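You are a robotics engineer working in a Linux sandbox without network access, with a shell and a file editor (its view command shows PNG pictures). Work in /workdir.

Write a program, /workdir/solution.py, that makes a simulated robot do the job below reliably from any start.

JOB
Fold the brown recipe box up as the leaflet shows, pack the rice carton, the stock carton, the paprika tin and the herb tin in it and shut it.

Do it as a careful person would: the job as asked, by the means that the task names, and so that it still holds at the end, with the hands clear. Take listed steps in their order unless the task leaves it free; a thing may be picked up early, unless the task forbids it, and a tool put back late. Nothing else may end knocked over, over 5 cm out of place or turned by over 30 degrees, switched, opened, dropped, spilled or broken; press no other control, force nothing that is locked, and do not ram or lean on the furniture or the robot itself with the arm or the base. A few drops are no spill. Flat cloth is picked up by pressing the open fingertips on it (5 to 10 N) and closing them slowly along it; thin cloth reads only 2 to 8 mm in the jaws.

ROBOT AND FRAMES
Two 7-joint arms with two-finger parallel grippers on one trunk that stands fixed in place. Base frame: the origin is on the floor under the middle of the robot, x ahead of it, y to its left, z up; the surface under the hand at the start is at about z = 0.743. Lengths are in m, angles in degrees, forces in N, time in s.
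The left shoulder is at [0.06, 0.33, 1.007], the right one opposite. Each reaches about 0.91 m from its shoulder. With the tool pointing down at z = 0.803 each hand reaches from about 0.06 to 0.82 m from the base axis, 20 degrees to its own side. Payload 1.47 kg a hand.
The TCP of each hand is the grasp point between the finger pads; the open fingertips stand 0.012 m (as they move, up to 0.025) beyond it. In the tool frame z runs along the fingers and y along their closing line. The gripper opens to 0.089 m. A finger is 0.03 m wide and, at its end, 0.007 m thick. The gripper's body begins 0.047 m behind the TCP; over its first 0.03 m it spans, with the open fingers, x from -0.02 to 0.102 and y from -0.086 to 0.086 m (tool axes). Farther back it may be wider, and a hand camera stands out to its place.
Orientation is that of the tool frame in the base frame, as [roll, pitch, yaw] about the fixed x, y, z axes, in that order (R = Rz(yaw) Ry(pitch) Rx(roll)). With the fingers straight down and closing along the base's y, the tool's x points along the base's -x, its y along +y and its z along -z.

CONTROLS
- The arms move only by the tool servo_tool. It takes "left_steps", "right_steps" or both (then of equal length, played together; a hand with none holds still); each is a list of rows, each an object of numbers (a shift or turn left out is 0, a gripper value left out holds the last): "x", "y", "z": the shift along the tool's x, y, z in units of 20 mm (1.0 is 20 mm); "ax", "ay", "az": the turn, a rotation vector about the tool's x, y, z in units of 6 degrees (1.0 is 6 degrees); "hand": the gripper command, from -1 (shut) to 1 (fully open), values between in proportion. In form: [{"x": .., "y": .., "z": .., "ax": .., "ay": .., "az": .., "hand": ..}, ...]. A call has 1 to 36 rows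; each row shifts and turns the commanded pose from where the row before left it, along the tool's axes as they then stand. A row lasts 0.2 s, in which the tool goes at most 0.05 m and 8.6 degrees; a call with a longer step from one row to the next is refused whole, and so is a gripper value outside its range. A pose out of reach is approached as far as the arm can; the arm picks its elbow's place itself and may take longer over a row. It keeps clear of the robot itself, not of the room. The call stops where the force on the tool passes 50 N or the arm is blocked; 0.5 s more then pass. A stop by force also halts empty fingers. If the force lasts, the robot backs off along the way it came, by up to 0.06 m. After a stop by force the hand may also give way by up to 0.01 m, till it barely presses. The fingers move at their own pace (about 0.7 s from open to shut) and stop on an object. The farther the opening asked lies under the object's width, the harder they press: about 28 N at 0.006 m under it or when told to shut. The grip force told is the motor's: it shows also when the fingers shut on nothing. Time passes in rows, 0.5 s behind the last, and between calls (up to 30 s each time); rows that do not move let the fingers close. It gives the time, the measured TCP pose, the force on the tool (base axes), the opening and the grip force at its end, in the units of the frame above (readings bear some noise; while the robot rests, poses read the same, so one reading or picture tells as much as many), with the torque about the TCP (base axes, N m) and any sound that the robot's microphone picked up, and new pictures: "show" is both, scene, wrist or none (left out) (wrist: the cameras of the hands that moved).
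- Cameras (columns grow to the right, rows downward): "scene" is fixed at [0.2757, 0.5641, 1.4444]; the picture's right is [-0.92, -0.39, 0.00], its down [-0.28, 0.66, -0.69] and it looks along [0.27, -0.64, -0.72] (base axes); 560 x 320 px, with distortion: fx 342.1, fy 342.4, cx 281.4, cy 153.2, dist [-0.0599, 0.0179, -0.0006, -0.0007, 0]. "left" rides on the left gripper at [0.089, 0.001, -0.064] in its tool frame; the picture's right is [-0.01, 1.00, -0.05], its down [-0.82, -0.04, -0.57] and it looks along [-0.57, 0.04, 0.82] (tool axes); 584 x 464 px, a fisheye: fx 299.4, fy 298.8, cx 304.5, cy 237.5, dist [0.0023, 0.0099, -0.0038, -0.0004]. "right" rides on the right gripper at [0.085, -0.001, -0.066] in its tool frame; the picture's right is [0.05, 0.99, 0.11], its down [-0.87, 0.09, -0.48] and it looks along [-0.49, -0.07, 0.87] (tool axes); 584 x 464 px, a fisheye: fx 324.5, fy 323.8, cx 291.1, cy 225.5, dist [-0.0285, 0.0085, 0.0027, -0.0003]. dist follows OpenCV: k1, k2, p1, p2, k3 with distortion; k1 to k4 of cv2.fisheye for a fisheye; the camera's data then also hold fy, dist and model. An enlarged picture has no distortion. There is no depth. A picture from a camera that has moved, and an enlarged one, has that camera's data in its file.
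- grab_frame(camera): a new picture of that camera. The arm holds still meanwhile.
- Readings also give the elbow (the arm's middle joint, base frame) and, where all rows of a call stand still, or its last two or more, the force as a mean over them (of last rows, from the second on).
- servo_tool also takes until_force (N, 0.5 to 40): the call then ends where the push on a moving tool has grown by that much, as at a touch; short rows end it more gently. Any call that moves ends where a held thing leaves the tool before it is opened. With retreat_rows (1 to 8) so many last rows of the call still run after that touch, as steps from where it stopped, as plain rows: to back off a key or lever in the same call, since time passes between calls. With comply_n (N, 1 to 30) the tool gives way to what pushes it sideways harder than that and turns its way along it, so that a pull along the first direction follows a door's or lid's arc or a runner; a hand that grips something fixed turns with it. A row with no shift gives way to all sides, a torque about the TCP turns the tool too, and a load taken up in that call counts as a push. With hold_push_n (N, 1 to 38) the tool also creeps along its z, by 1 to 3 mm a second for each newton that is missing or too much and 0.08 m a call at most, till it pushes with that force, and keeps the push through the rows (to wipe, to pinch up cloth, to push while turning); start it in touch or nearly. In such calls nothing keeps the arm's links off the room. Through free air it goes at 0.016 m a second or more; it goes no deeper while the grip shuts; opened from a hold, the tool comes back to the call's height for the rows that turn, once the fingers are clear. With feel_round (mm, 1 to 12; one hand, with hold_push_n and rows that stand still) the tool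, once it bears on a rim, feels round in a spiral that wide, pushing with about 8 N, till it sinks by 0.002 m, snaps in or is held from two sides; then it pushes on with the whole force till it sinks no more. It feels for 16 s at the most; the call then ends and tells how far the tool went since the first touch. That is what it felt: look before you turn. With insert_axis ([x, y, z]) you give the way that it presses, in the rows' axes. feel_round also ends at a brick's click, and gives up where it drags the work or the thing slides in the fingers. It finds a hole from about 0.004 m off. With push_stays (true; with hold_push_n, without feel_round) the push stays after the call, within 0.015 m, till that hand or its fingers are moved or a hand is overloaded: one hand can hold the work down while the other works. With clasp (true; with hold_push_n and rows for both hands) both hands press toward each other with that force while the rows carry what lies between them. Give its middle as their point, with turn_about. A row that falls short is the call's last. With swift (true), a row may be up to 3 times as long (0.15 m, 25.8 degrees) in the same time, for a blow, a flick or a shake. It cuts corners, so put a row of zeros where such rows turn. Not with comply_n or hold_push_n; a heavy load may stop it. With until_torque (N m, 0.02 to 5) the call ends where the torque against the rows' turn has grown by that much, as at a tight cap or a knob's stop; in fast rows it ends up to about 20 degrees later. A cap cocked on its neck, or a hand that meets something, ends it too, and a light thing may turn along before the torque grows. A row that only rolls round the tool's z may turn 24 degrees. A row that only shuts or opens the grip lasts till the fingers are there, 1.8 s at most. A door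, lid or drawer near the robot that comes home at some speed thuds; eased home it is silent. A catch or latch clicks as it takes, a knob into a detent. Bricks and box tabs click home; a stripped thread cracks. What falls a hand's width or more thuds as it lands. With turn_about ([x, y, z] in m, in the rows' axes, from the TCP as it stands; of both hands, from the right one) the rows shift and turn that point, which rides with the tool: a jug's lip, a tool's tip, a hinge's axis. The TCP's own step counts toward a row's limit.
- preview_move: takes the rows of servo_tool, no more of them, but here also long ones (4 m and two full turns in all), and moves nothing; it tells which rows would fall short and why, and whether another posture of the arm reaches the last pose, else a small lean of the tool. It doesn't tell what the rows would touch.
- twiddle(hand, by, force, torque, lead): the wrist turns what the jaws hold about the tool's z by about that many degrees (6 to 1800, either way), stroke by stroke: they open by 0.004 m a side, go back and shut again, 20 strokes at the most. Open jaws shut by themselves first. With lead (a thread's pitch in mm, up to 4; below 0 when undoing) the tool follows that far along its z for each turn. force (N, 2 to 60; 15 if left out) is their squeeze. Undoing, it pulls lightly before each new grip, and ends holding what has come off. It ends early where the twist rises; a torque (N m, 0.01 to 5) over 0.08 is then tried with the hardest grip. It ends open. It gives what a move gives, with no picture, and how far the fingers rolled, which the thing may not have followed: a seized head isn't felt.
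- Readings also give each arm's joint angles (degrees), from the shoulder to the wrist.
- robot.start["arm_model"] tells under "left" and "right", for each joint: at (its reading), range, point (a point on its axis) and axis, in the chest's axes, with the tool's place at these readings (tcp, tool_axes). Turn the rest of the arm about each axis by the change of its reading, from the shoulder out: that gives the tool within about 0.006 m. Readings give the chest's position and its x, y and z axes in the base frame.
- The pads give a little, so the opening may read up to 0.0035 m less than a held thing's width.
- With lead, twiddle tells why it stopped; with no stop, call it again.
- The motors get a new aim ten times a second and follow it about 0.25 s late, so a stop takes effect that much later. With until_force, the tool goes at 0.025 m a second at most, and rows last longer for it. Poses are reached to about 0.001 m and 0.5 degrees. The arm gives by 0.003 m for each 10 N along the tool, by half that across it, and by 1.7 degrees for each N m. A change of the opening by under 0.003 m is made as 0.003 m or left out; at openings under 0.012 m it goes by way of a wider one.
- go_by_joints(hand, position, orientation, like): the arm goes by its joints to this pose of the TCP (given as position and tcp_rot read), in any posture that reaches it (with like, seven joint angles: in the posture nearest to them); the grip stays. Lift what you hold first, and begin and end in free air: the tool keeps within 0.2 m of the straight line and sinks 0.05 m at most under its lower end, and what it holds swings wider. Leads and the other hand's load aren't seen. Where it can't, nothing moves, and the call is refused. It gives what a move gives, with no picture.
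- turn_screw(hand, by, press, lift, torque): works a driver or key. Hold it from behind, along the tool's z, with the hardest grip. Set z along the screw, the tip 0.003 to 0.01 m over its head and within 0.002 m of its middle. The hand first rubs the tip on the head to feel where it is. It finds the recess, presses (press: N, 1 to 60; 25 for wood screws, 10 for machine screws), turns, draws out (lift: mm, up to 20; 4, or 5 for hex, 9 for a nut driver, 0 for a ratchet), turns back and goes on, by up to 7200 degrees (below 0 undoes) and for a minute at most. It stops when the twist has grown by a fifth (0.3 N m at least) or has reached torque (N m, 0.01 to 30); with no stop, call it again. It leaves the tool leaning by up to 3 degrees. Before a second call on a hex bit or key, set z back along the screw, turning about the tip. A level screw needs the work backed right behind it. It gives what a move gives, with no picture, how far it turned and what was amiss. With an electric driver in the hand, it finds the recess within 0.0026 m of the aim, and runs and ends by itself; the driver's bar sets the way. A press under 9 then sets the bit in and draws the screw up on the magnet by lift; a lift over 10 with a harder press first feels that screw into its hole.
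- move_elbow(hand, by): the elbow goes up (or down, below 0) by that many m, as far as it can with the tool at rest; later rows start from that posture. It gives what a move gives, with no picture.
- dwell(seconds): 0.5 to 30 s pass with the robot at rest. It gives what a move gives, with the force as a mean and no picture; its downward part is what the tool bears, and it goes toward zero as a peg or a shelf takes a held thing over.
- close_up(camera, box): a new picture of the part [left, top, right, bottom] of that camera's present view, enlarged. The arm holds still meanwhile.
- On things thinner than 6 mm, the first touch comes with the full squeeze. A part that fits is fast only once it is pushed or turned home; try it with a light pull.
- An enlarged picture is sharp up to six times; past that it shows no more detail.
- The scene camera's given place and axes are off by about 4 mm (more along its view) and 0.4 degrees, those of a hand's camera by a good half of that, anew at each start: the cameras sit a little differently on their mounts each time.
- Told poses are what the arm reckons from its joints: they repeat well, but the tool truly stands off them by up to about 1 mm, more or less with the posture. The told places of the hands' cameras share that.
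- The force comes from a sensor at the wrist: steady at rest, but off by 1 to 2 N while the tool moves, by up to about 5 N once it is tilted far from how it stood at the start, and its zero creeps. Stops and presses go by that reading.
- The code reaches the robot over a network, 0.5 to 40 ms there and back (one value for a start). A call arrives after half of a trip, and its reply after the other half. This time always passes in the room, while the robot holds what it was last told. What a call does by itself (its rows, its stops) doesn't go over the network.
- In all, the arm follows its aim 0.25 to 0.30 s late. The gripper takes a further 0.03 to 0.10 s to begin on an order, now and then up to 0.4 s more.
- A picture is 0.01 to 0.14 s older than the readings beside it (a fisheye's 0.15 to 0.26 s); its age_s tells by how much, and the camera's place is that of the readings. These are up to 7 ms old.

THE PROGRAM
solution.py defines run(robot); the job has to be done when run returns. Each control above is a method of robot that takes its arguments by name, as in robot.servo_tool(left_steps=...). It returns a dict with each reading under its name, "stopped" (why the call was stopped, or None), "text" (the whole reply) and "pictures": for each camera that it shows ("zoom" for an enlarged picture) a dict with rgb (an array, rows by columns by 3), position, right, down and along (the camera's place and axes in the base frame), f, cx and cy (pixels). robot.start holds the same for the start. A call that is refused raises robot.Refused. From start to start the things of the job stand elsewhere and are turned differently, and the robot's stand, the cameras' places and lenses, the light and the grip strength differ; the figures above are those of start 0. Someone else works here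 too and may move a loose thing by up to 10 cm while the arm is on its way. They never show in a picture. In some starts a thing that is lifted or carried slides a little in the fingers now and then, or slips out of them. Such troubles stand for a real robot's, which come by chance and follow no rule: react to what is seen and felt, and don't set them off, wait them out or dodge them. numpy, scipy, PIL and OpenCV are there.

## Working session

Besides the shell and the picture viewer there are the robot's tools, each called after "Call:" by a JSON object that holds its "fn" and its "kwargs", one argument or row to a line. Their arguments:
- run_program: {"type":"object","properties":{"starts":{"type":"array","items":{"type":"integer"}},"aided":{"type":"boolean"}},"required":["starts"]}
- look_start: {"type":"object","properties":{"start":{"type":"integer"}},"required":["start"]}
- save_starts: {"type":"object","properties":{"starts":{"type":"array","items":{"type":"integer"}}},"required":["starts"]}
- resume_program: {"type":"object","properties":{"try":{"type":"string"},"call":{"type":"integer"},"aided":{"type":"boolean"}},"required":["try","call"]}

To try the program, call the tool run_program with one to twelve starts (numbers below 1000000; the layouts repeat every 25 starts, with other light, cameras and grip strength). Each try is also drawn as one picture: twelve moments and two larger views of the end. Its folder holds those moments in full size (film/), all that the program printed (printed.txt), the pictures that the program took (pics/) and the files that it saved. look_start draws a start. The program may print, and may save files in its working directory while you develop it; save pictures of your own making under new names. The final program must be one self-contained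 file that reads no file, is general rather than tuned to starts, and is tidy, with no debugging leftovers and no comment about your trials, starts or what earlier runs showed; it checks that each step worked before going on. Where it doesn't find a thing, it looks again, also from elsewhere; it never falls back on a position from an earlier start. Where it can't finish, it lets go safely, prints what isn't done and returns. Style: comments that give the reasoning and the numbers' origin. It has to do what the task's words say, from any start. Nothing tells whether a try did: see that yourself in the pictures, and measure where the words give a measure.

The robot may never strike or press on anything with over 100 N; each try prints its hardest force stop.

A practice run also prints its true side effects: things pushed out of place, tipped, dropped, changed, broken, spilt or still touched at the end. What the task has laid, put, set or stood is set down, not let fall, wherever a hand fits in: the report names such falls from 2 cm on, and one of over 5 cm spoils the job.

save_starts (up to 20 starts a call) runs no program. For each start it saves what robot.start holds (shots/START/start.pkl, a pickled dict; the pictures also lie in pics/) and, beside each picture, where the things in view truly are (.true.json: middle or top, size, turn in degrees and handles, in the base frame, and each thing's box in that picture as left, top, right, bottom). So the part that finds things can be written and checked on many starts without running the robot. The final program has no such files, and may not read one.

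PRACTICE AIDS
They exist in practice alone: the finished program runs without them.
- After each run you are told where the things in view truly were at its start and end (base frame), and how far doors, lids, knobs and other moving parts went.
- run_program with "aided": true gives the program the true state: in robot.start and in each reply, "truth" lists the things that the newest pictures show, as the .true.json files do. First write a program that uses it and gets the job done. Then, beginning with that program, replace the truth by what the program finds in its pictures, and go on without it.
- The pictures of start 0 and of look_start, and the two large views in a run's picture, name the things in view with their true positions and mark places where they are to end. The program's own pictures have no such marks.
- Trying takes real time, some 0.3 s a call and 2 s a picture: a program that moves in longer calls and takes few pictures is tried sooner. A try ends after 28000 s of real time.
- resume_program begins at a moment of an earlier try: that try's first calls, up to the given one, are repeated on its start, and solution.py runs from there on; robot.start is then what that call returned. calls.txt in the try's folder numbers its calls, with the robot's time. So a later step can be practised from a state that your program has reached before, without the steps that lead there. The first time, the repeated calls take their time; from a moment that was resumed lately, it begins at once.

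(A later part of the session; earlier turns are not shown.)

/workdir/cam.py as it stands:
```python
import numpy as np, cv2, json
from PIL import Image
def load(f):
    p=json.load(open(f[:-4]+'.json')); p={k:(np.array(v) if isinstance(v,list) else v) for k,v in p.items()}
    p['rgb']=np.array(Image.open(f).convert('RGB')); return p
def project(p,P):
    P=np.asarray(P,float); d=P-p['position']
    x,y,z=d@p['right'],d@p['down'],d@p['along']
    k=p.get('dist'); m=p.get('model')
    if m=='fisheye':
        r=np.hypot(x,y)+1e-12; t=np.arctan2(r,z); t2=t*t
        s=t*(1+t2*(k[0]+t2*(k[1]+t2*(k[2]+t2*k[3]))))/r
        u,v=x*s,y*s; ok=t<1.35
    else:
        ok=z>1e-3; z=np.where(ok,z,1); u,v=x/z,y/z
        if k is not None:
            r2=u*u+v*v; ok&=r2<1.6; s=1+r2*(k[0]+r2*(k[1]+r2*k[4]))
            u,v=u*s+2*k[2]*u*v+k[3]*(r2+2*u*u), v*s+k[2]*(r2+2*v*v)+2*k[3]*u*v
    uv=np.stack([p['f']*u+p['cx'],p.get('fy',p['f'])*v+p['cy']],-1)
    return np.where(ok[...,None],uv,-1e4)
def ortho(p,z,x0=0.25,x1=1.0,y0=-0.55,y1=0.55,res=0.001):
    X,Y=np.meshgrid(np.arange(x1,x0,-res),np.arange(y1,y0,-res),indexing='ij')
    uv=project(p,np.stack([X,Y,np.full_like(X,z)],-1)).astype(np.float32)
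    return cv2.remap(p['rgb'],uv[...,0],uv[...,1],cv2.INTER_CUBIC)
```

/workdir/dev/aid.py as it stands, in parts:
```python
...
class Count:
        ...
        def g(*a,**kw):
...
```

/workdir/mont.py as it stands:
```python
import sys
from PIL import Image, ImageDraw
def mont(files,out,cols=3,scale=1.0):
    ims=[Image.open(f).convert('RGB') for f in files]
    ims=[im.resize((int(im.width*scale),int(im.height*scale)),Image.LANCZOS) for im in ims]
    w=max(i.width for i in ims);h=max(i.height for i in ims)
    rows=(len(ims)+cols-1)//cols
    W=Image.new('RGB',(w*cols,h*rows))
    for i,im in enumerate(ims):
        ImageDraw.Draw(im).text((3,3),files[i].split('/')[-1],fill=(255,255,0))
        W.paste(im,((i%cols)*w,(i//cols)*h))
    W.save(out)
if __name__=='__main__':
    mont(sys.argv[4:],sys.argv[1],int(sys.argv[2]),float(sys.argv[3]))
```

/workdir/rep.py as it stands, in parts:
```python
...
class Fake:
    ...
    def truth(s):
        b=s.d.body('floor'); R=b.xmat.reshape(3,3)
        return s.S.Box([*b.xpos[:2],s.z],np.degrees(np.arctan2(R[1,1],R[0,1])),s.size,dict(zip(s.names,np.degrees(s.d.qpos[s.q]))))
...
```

Call:
{"fn": "run_program", "kwargs": {
  "starts": [12,16,21,19],
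  "aided": true
}}

```text
start 12: the program ran to its end; ended at 20 s after 10 calls; force stops 0; side effects: none; picture: runs/044_start12/film.png
truly, at the start (base frame, m): brown recipe box middle [0.565, 0.113, 0.739], turned 179.0 degrees; rice carton middle [0.49, 0.329, 0.753], turned -106.0 degrees; brown recipe box inside top [0.565, 0.109, 0.741], turned 179.0 degrees; stock carton middle [0.689, -0.267, 0.752], turned -142.0 degrees; paprika tin middle [0.432, -0.278, 0.752], turned -108.0 degrees; herb tin middle [0.66, 0.269, 0.752], turned -114.0 degrees; brown recipe box right front ear middle [0.428, 0.216, 0.739], turned to -0.0 degrees (shut 90.0, open 0.0); brown recipe box front wall middle [0.566, 0.215, 0.739], turned to 0.0 degrees (shut 90.0, open 0.0); brown recipe box right outer wall middle [0.427, 0.116, 0.739], turned to -0.0 degrees (shut 90.0, open 0.0); brown recipe box right wall top middle [0.395, 0.116, 0.739], turned to 0.0 degrees (shut 90.0, open 0.0); brown recipe box right inner wall middle [0.364, 0.117, 0.739], turned to -0.0 degrees (shut 90.0, open 0.0); brown recipe box right lid wing middle [0.443, -0.088, 0.739], turned to 0.0 degrees (shut 90.0, open 0.0); brown recipe box right back ear middle [0.425, 0.015, 0.739], turned to 0.0 degrees (shut 90.0, open 0.0); brown recipe box tuck flap middle [0.559, -0.185, 0.739], turned to 0.0 degrees (shut 90.0, open 0.0); brown recipe box lid middle [0.561, -0.089, 0.739], turned to 0.0 degrees (shut 90.0, open 0.0); brown recipe box back wall middle [0.563, 0.011, 0.739], turned to -0.0 degrees (shut 90.0, open 0.0)
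truly, at the end (base frame, m): brown recipe box middle [0.565, 0.113, 0.739], turned 179.0 degrees; rice carton middle [0.49, 0.329, 0.753], turned -106.0 degrees; brown recipe box inside top [0.565, 0.109, 0.741], turned 179.0 degrees; stock carton middle [0.689, -0.267, 0.752], turned -142.0 degrees; paprika tin middle [0.432, -0.278, 0.752], turned -108.0 degrees; herb tin middle [0.66, 0.269, 0.752], turned -114.0 degrees; brown recipe box front wall middle [0.566, 0.215, 0.739], turned to 0.0 degrees (shut 90.0, open 0.0); brown recipe box tuck flap middle [0.559, -0.185, 0.739], turned to 0.0 degrees (shut 90.0, open 0.0); brown recipe box lid middle [0.561, -0.089, 0.739], turned to 0.0 degrees (shut 90.0, open 0.0); brown recipe box right front ear middle [0.428, 0.216, 0.739], turned to -0.0 degrees (shut 90.0, open 0.0); brown recipe box right outer wall middle [0.427, 0.116, 0.739], turned to -0.0 degrees (shut 90.0, open 0.0); brown recipe box left front ear middle [0.704, 0.211, 0.739], turned to -0.0 degrees (shut 90.0, open 0.0); brown recipe box right lid wing middle [0.443, -0.088, 0.739], turned to 0.0 degrees (shut 90.0, open 0.0); brown recipe box left lid wing middle [0.68, -0.092, 0.739], turned to 0.0 degrees (shut 90.0, open 0.0); brown recipe box left outer wall middle [0.702, 0.111, 0.739], turned to 0.0 degrees (shut 90.0, open 0.0); brown recipe box right wall top middle [0.395, 0.116, 0.739], turned to 0.0 degrees (shut 90.0, open 0.0)
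truly, parts that move: brown recipe box right front ear turns from 90 (shut) to 0 (open) degrees: -0 at the start, -0 to -0 on the way, -0 at the end; brown recipe box front wall turns from 90 (shut) to 0 (open) degrees: 0 at the start, 0 to 0 on the way, 0 at the end; brown recipe box right outer wall turns from 90 (shut) to 0 (open) degrees: -0 at the start, -0 to -0 on the way, -0 at the end; brown recipe box right wall top turns from 90 (shut) to 0 (open) degrees: 0 at the start, 0 to 0 on the way, 0 at the end; brown recipe box right inner wall turns from 90 (shut) to 0 (open) degrees: -0 at the start, -0 to -0 on the way, -0 at the end; brown recipe box right lid wing turns from 90 (shut) to 0 (open) degrees: 0 at the start, 0 to 0 on the way, 0 at the end; brown recipe box right back ear turns from 90 (shut) to 0 (open) degrees: 0 at the start, 0 to 0 on the way, 0 at the end; brown recipe box tuck flap turns from 90 (shut) to 0 (open) degrees: 0 at the start, 0 to 0 on the way, 0 at the end

start 16: the program ran to its end; ended at 23 s after 10 calls; force stops 0; side effects: none; picture: runs/044_start16/film.png
truly, at the start (base frame, m): brown recipe box middle [0.437, 0.144, 0.735], turned -84.0 degrees; rice carton middle [0.381, 0.431, 0.748], turned -116.0 degrees; brown recipe box inside top [0.441, 0.145, 0.736], turned -84.0 degrees; stock carton middle [0.629, 0.39, 0.745], turned 0.0 degrees; paprika tin middle [0.628, -0.096, 0.747], turned -134.0 degrees; herb tin middle [0.479, -0.181, 0.747], turned -118.0 degrees; brown recipe box left wall top middle [0.418, 0.311, 0.735], turned to 0.0 degrees (shut 90.0, open 0.0); brown recipe box left inner wall middle [0.415, 0.344, 0.735], turned to 0.0 degrees (shut 90.0, open 0.0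); brown recipe box left outer wall middle [0.422, 0.278, 0.735], turned to 0.0 degrees (shut 90.0, open 0.0); brown recipe box right inner wall middle [0.458, -0.055, 0.735], turned to 0.0 degrees (shut 90.0, open 0.0); brown recipe box left back ear middle [0.523, 0.289, 0.735], turned to 0.0 degrees (shut 90.0, open 0.0); brown recipe box right wall top middle [0.455, -0.023, 0.735], turned to 0.0 degrees (shut 90.0, open 0.0); brown recipe box left front ear middle [0.321, 0.266, 0.735], turned to -0.0 degrees (shut 90.0, open 0.0); brown recipe box right outer wall middle [0.451, 0.01, 0.735], turned to 0.0 degrees (shut 90.0, open 0.0); brown recipe box right back ear middle [0.553, 0.022, 0.735], turned to 0.0 degrees (shut 90.0, open 0.0); brown recipe box right front ear middle [0.35, 0.0, 0.735], turned to -0.0 degrees (shut 90.0, open 0.0)
truly, at the end (base frame, m): brown recipe box middle [0.437, 0.144, 0.735], turned -84.0 degrees; rice carton middle [0.381, 0.431, 0.748], turned -116.0 degrees; brown recipe box inside top [0.441, 0.145, 0.736], turned -84.0 degrees; stock carton middle [0.629, 0.39, 0.745], turned 0.0 degrees; paprika tin middle [0.628, -0.096, 0.747], turned -134.0 degrees; herb tin middle [0.479, -0.181, 0.747], turned -118.0 degrees; brown recipe box back wall middle [0.539, 0.156, 0.735], turned to -0.0 degrees (shut 90.0, open 0.0); brown recipe box left back ear middle [0.523, 0.289, 0.735], turned to 0.0 degrees (shut 90.0, open 0.0); brown recipe box lid middle [0.64, 0.167, 0.735], turned to 0.0 degrees (shut 90.0, open 0.0); brown recipe box left lid wing middle [0.629, 0.282, 0.735], turned to 0.0 degrees (shut 90.0, open 0.0); brown recipe box left outer wall middle [0.422, 0.278, 0.735], turned to 0.0 degrees (shut 90.0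, open 0.0); brown recipe box right inner wall middle [0.458, -0.055, 0.735], turned to 0.0 degrees (shut 90.0, open 0.0); brown recipe box left wall top middle [0.418, 0.311, 0.735], turned to 0.0 degrees (shut 90.0, open 0.0); brown recipe box right back ear middle [0.553, 0.022, 0.735], turned to 0.0 degrees (shut 90.0, open 0.0); brown recipe box right lid wing middle [0.655, 0.052, 0.735], turned to 0.0 degrees (shut 90.0, open 0.0); brown recipe box tuck flap middle [0.738, 0.177, 0.735], turned to -0.0 degrees (shut 90.0, open 0.0)
truly, parts that move: brown recipe box left wall top turns from 90 (shut) to 0 (open) degrees: 0 at the start, 0 to 0 on the way, 0 at the end; brown recipe box left inner wall turns from 90 (shut) to 0 (open) degrees: 0 at the start, 0 to 0 on the way, 0 at the end; brown recipe box left outer wall turns from 90 (shut) to 0 (open) degrees: 0 at the start, 0 to 0 on the way, 0 at the end; brown recipe box right inner wall turns from 90 (shut) to 0 (open) degrees: 0 at the start, 0 to 0 on the way, 0 at the end; brown recipe box left back ear turns from 90 (shut) to 0 (open) degrees: 0 at the start, 0 to 0 on the way, 0 at the end; brown recipe box right wall top turns from 90 (shut) to 0 (open) degrees: 0 at the start, 0 to 0 on the way, 0 at the end; brown recipe box left front ear turns from 90 (shut) to 0 (open) degrees: -0 at the start, -0 to -0 on the way, -0 at the end; brown recipe box right outer wall turns from 90 (shut) to 0 (open) degrees: 0 at the start, 0 to 0 on the way, 0 at the end

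start 21: the program ran to its end; ended at 20 s after 10 calls; force stops 0; side effects: none; picture: runs/044_start21/film.png
truly, at the start (base frame, m): brown recipe box middle [0.581, -0.066, 0.742], turned 43.0 degrees; rice carton middle [0.513, 0.318, 0.756], turned -69.0 degrees; brown recipe box inside top [0.578, -0.062, 0.744], turned 43.0 degrees; stock carton middle [0.528, -0.298, 0.754], turned -74.0 degrees; paprika tin middle [0.724, -0.253, 0.756], turned -69.0 degrees; herb tin middle [0.746, 0.292, 0.756], turned -127.0 degrees; brown recipe box tuck flap middle [0.378, 0.153, 0.742], turned to 0.0 degrees (shut 90.0, open 0.0); brown recipe box lid middle [0.444, 0.082, 0.742], turned to 0.0 degrees (shut 90.0, open 0.0); brown recipe box right lid wing middle [0.527, 0.162, 0.742], turned to 0.0 degrees (shut 90.0, open 0.0); brown recipe box back wall middle [0.512, 0.009, 0.742], turned to -0.0 degrees (shut 90.0, open 0.0); brown recipe box left lid wing middle [0.358, 0.004, 0.742], turned to 0.0 degrees (shut 90.0, open 0.0); brown recipe box left wall top middle [0.458, -0.18, 0.742], turned to 0.0 degrees (shut 90.0, open 0.0); brown recipe box left inner wall middle [0.435, -0.202, 0.742], turned to 0.0 degrees (shut 90.0, open 0.0); brown recipe box left outer wall middle [0.482, -0.158, 0.742], turned to 0.0 degrees (shut 90.0, open 0.0); brown recipe box right back ear middle [0.611, 0.099, 0.742], turned to 0.0 degrees (shut 90.0, open 0.0); brown recipe box left back ear middle [0.415, -0.084, 0.742], turned to 0.0 degrees (shut 90.0, open 0.0)
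truly, at the end (base frame, m): brown recipe box middle [0.581, -0.066, 0.742], turned 43.0 degrees; rice carton middle [0.513, 0.318, 0.756], turned -69.0 degrees; brown recipe box inside top [0.578, -0.062, 0.744], turned 43.0 degrees; stock carton middle [0.528, -0.298, 0.754], turned -74.0 degrees; paprika tin middle [0.724, -0.253, 0.756], turned -69.0 degrees; herb tin middle [0.746, 0.292, 0.756], turned -127.0 degrees; brown recipe box left front ear middle [0.552, -0.231, 0.742], turned to -0.0 degrees (shut 90.0, open 0.0); brown recipe box right lid wing middle [0.527, 0.162, 0.742], turned to 0.0 degrees (shut 90.0, open 0.0); brown recipe box left outer wall middle [0.482, -0.158, 0.742], turned to 0.0 degrees (shut 90.0, open 0.0); brown recipe box left wall top middle [0.458, -0.18, 0.742], turned to 0.0 degrees (shut 90.0, open 0.0); brown recipe box left inner wall middle [0.435, -0.202, 0.742], turned to 0.0 degrees (shut 90.0, open 0.0); brown recipe box right back ear middle [0.611, 0.099, 0.742], turned to 0.0 degrees (shut 90.0, open 0.0); brown recipe box front wall middle [0.651, -0.14, 0.742], turned to 0.0 degrees (shut 90.0, open 0.0); brown recipe box lid middle [0.444, 0.082, 0.742], turned to 0.0 degrees (shut 90.0, open 0.0); brown recipe box tuck flap middle [0.378, 0.153, 0.742], turned to 0.0 degrees (shut 90.0, open 0.0); brown recipe box left back ear middle [0.415, -0.084, 0.742], turned to 0.0 degrees (shut 90.0, open 0.0)
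truly, parts that move: brown recipe box tuck flap turns from 90 (shut) to 0 (open) degrees: 0 at the start, 0 to 0 on the way, 0 at the end; brown recipe box lid turns from 90 (shut) to 0 (open) degrees: 0 at the start, 0 to 0 on the way, 0 at the end; brown recipe box right lid wing turns from 90 (shut) to 0 (open) degrees: 0 at the start, 0 to 0 on the way, 0 at the end; brown recipe box back wall turns from 90 (shut) to 0 (open) degrees: -0 at the start, -0 to -0 on the way, -0 at the end; brown recipe box left lid wing turns from 90 (shut) to 0 (open) degrees: 0 at the start, 0 to 0 on the way, 0 at the end; brown recipe box left wall top turns from 90 (shut) to 0 (open) degrees: 0 at the start, 0 to 0 on the way, 0 at the end; brown recipe box left inner wall turns from 90 (shut) to 0 (open) degrees: 0 at the start, 0 to 0 on the way, 0 at the end; brown recipe box left outer wall turns from 90 (shut) to 0 (open) degrees: 0 at the start, 0 to 0 on the way, 0 at the end

start 19: the program ran to its end; ended at 20 s after 10 calls; force stops 0; side effects: none; picture: runs/044_start19/film.png
truly, at the start (base frame, m): brown recipe box middle [0.537, -0.017, 0.747], turned -98.0 degrees; rice carton middle [0.594, 0.266, 0.761], turned -103.0 degrees; brown recipe box inside top [0.541, -0.017, 0.748], turned -98.0 degrees; stock carton middle [0.676, -0.252, 0.759], turned 14.0 degrees; paprika tin middle [0.739, 0.218, 0.76], turned -77.0 degrees; herb tin middle [0.468, -0.339, 0.76], turned -78.0 degrees; brown recipe box left inner wall middle [0.567, 0.186, 0.747], turned to 0.0 degrees (shut 90.0, open 0.0); brown recipe box left front ear middle [0.457, 0.121, 0.747], turned to -0.0 degrees (shut 90.0, open 0.0); brown recipe box left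 wall top middle [0.561, 0.15, 0.747], turned to 0.0 degrees (shut 90.0, open 0.0); brown recipe box left outer wall middle [0.556, 0.114, 0.747], turned to 0.0 degrees (shut 90.0, open 0.0); brown recipe box left back ear middle [0.653, 0.092, 0.747], turned to 0.0 degrees (shut 90.0, open 0.0); brown recipe box right inner wall middle [0.506, -0.22, 0.747], turned to 0.0 degrees (shut 90.0, open 0.0); brown recipe box front wall middle [0.437, -0.002, 0.747], turned to 0.0 degrees (shut 90.0, open 0.0); brown recipe box right wall top middle [0.512, -0.184, 0.747], turned to 0.0 degrees (shut 90.0, open 0.0); brown recipe box right front ear middle [0.42, -0.126, 0.747], turned to -0.0 degrees (shut 90.0, open 0.0); brown recipe box right outer wall middle [0.517, -0.147, 0.747], turned to 0.0 degrees (shut 90.0, open 0.0)
truly, at the end (base frame, m): brown recipe box middle [0.537, -0.017, 0.747], turned -98.0 degrees; rice carton middle [0.594, 0.266, 0.761], turned -103.0 degrees; brown recipe box inside top [0.541, -0.017, 0.748], turned -98.0 degrees; stock carton middle [0.676, -0.252, 0.759], turned 14.0 degrees; paprika tin middle [0.739, 0.218, 0.76], turned -77.0 degrees; herb tin middle [0.468, -0.339, 0.76], turned -78.0 degrees; brown recipe box left inner wall middle [0.567, 0.186, 0.747], turned to 0.0 degrees (shut 90.0, open 0.0); brown recipe box right wall top middle [0.512, -0.184, 0.747], turned to 0.0 degrees (shut 90.0, open 0.0); brown recipe box right inner wall middle [0.506, -0.22, 0.747], turned to 0.0 degrees (shut 90.0, open 0.0); brown recipe box left wall top middle [0.561, 0.15, 0.747], turned to 0.0 degrees (shut 90.0, open 0.0); brown recipe box right outer wall middle [0.517, -0.147, 0.747], turned to 0.0 degrees (shut 90.0, open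 0.0); brown recipe box right back ear middle [0.616, -0.155, 0.747], turned to 0.0 degrees (shut 90.0, open 0.0); brown recipe box left outer wall middle [0.556, 0.114, 0.747], turned to 0.0 degrees (shut 90.0, open 0.0); brown recipe box left front ear middle [0.457, 0.121, 0.747], turned to -0.0 degrees (shut 90.0, open 0.0); brown recipe box left back ear middle [0.653, 0.092, 0.747], turned to 0.0 degrees (shut 90.0, open 0.0); brown recipe box right front ear middle [0.42, -0.126, 0.747], turned to -0.0 degrees (shut 90.0, open 0.0)
truly, parts that move: brown recipe box left inner wall turns from 90 (shut) to 0 (open) degrees: 0 at the start, 0 to 0 on the way, 0 at the end; brown recipe box left front ear turns from 90 (shut) to 0 (open) degrees: -0 at the start, -0 to -0 on the way, -0 at the end; brown recipe box left wall top turns from 90 (shut) to 0 (open) degrees: 0 at the start, 0 to 0 on the way, 0 at the end; brown recipe box left outer wall turns from 90 (shut) to 0 (open) degrees: 0 at the start, 0 to 0 on the way, 0 at the end; brown recipe box left back ear turns from 90 (shut) to 0 (open) degrees: 0 at the start, 0 to 0 on the way, 0 at the end; brown recipe box right inner wall turns from 90 (shut) to 0 (open) degrees: 0 at the start, 0 to 0 on the way, 0 at the end; brown recipe box front wall turns from 90 (shut) to 0 (open) degrees: 0 at the start, 0 to 0 on the way, 0 at the end; brown recipe box right wall top turns from 90 (shut) to 0 (open) degrees: 0 at the start, 0 to 0 on the way, 0 at the end
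```

```bash
cd /workdir && ls runs/044_start16/pics; ls -l --time-style=full-iso runs/044_*/printed.txt; python mont.py v/a.png 3 0.8 $(ls runs/044_start16/pics/*left.png) $(ls runs/044_start21/pics/*right.png | head -2)
```

```text
000_left.json
000_left.png
000_right.json
000_right.png
000_scene.json
000_scene.png
006_left.json
006_left.png
006_right.json
006_right.png
006_scene.json
006_scene.png
008_left.json
008_left.png
008_right.json
008_right.png
008_scene.json
008_scene.png
010_left.json
010_left.png
010_right.json
010_right.png
010_scene.json
010_scene.png
012_left.json
012_left.png
012_right.json
012_right.png
012_scene.json
012_scene.png
-rw-r--r-- 1 agent agent 0 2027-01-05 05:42:16.017604980 +0000 runs/044_start12/printed.txt
-rw-r--r-- 1 agent agent 0 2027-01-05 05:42:15.912837927 +0000 runs/044_start16/printed.txt
-rw-r--r-- 1 agent agent 0 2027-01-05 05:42:15.367059152 +0000 runs/044_start19/printed.txt
-rw-r--r-- 1 agent agent 0 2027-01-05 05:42:14.850139634 +0000 runs/044_start21/printed.txt
```

View /workdir/v/a.png

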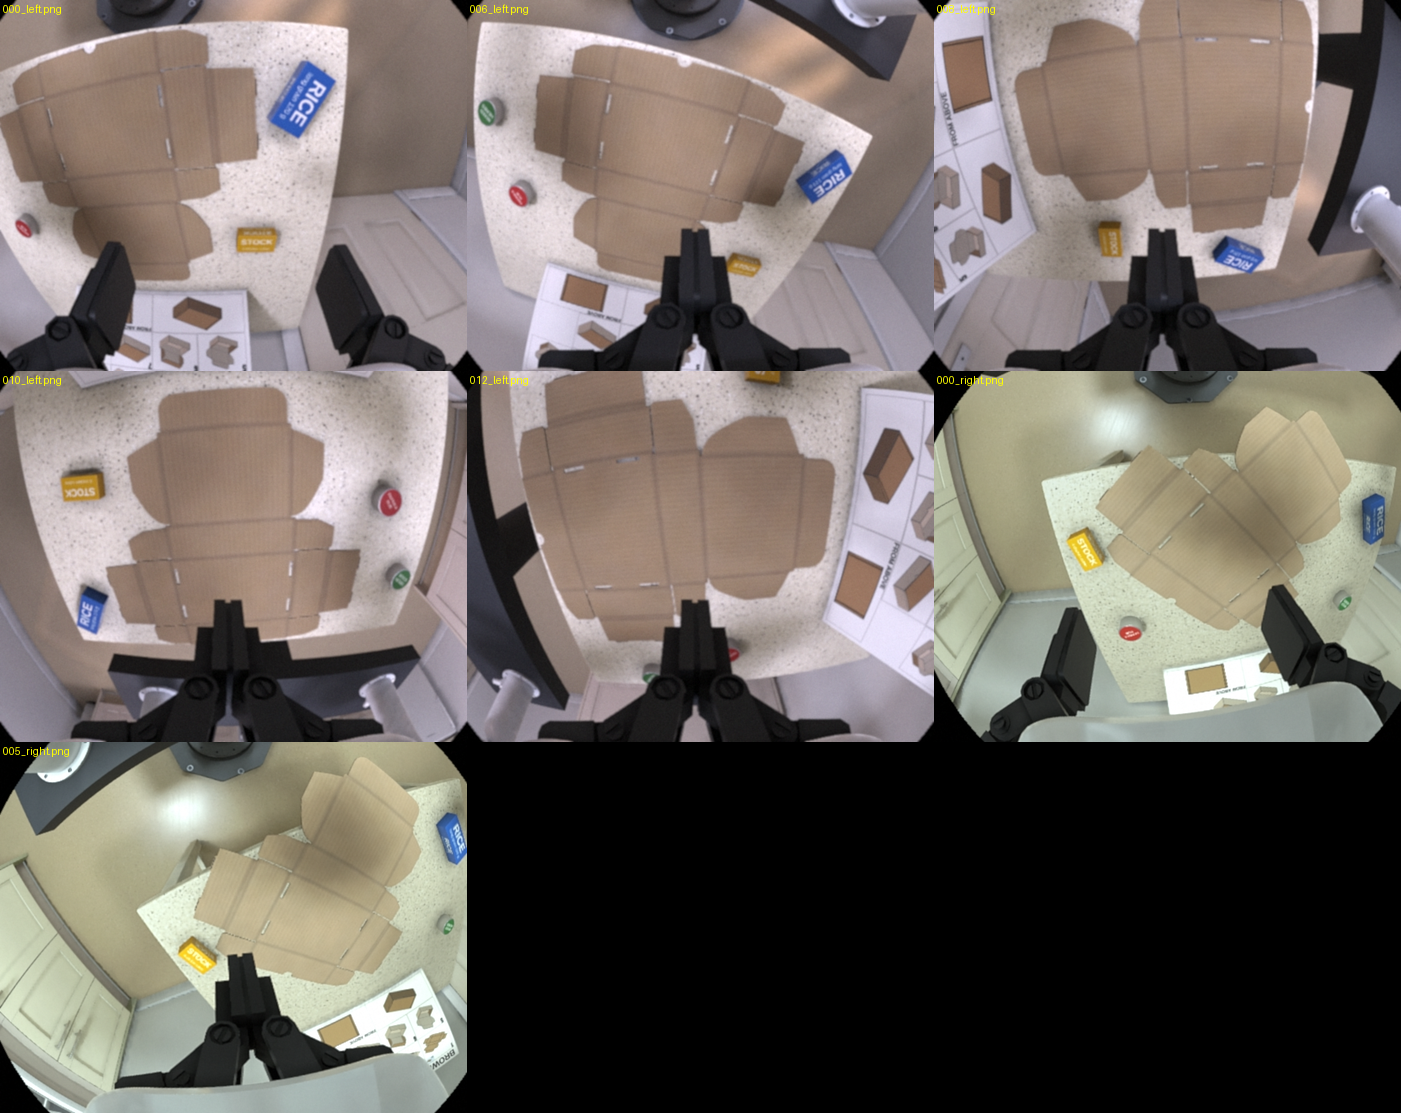

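```bash
cd /workdir
cat > /tmp/t1.py <<'E'
import cam,glob,numpy as np,cv2,tr
ims=[]
for s in (12,16,21,19):
    z=tr.truth(s)['brown recipe box']['centre'][2]-0.0015
    F=[f for f in sorted(glob.glob(f'runs/044_start{s}/pics/*t.png')) if '000_' not in f]
    O=[];C=[]
    for f in F:
        p=cam.load(f); o=cam.ortho(p,z,0.2,1.0,-0.6,0.6,0.003).astype(np.float32)
        mid=o[60:200,70:330].reshape(-1,3); g=mid.sum(1); white=np.median(mid[(g>np.percentile(g[g>60],75))&(g<=np.percentile(g[g>60],92))],0)
        bad=o.max(2)<50; o=o/white; o[bad]=np.nan; O.append(o)
        c=tr.truth(s)['brown recipe box']['centre']; uv=cam.project(p,np.array(c)).astype(int)
        if 5<uv[0]<580 and 5<uv[1]<460: C.append((white.round(),(p['rgb'][uv[1]-3:uv[1]+4,uv[0]-3:uv[0]+4].mean((0,1))/white).round(2)))
    print(s,*C[:4],sep='\n')
    m=np.nan_to_num(np.nanmedian(O,0)); r=np.log((m[...,0]+.02)/(m[...,2]+.02))
    ims.append(np.hstack([np.clip(m*200,0,255),np.repeat(np.clip(r*300+60,0,255)[...,None],3,2)]).astype(np.uint8))
cv2.imwrite('v/a.png',np.vstack([np.hstack(ims[:2]),np.hstack(ims[2:])])[...,::-1])
E
PYTHONPATH=. python -W ignore /tmp/t1.py
```

```text
Traceback (most recent call last):
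  File "/tmp/t1.py", line 1, in <module>
    import cam,glob,numpy as np,cv2,tr
  File "/workdir/cam.py", line 1, in <module>
    import numpy as np, cv2, json
ModuleNotFoundError: No module named 'cv2'
```

View /workdir/v/a.png

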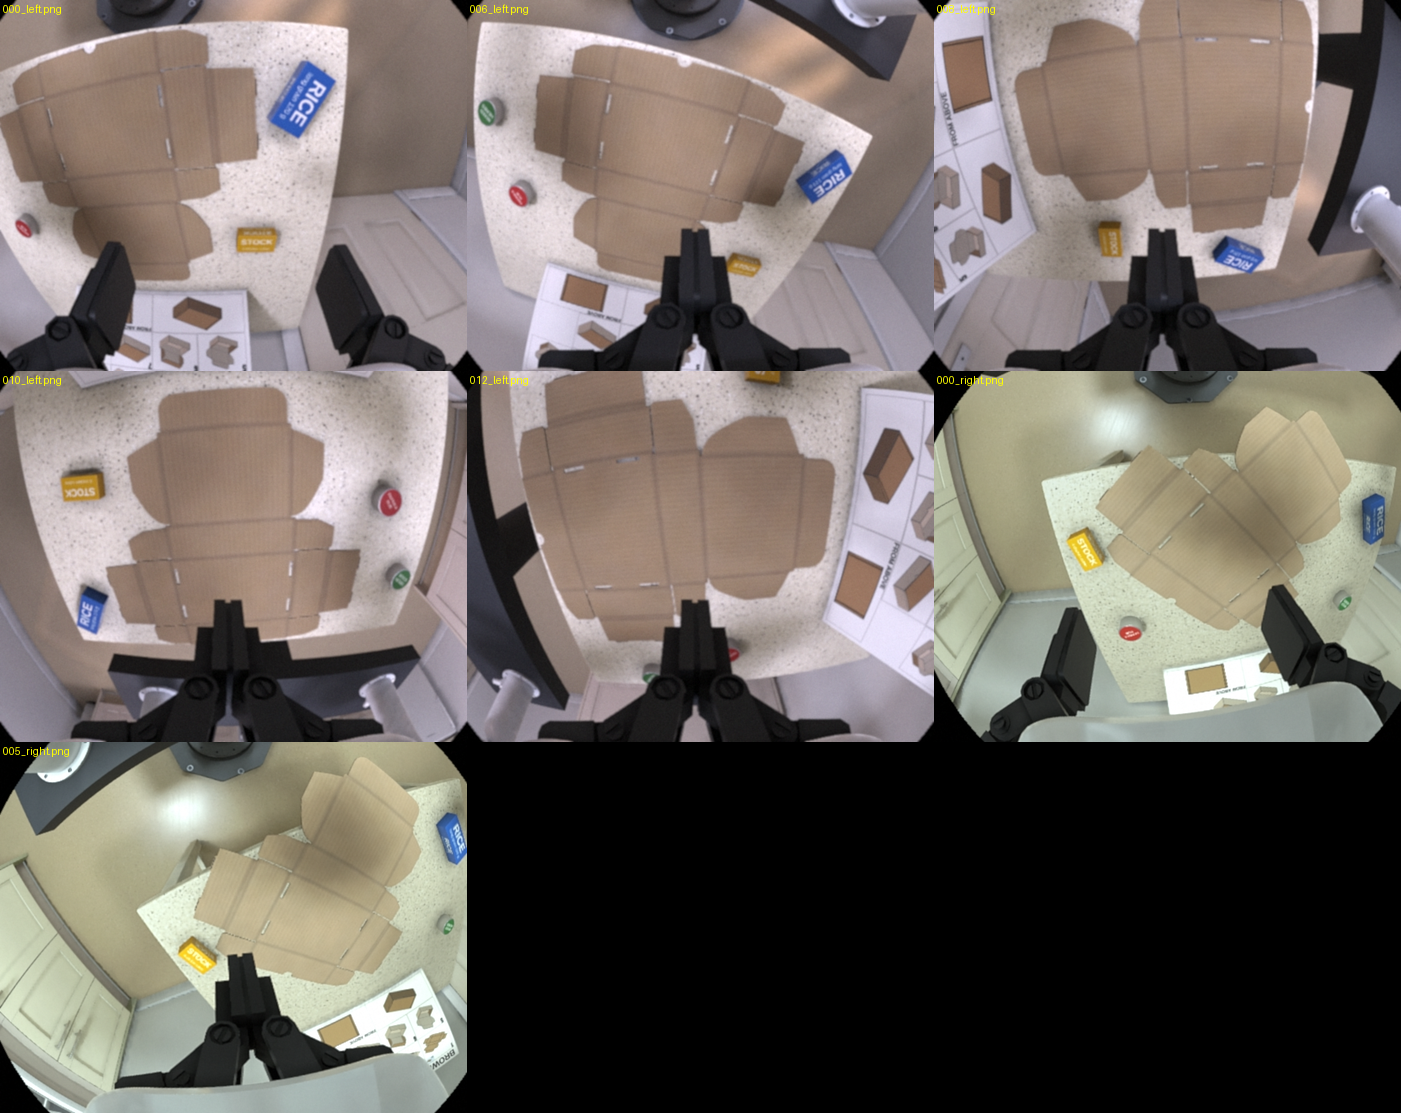

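```bash
cd /workdir; rm v/a.png; python -W ignore - < /tmp/t1.py
```

```text
12
(array([218., 204., 201.], dtype=float32), array([0.72, 0.62, 0.51]))
(array([209., 201., 181.], dtype=float32), array([0.71, 0.62, 0.51]))
(array([177., 166., 163.], dtype=float32), array([0.86, 0.74, 0.62]))
(array([195., 183., 182.], dtype=float32), array([0.75, 0.65, 0.53]))
16
(array([222., 211., 214.], dtype=float32), array([0.78, 0.69, 0.6 ]))
(array([216., 205., 189.], dtype=float32), array([0.77, 0.68, 0.59]))
(array([174., 165., 165.], dtype=float32), array([0.94, 0.84, 0.73]))
(array([206., 195., 197.], dtype=float32), array([0.78, 0.7 , 0.6 ]))
21
(array([159., 157., 148.], dtype=float32), array([0.95, 0.85, 0.79]))
(array([208., 215., 188.], dtype=float32), array([0.97, 0.87, 0.81]))
(array([192., 199., 176.], dtype=float32), array([0.69, 0.6 , 0.53]))
(array([163., 162., 153.], dtype=float32), array([0.74, 0.64, 0.58]))
19
(array([179., 181., 161.], dtype=float32), array([0.79, 0.7 , 0.62]))
(array([200., 206., 170.], dtype=float32), array([0.8 , 0.72, 0.62]))
(array([207., 215., 179.], dtype=float32), array([0.74, 0.65, 0.56]))
(array([161., 163., 146.], dtype=float32), array([0.65, 0.57, 0.49]))
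```

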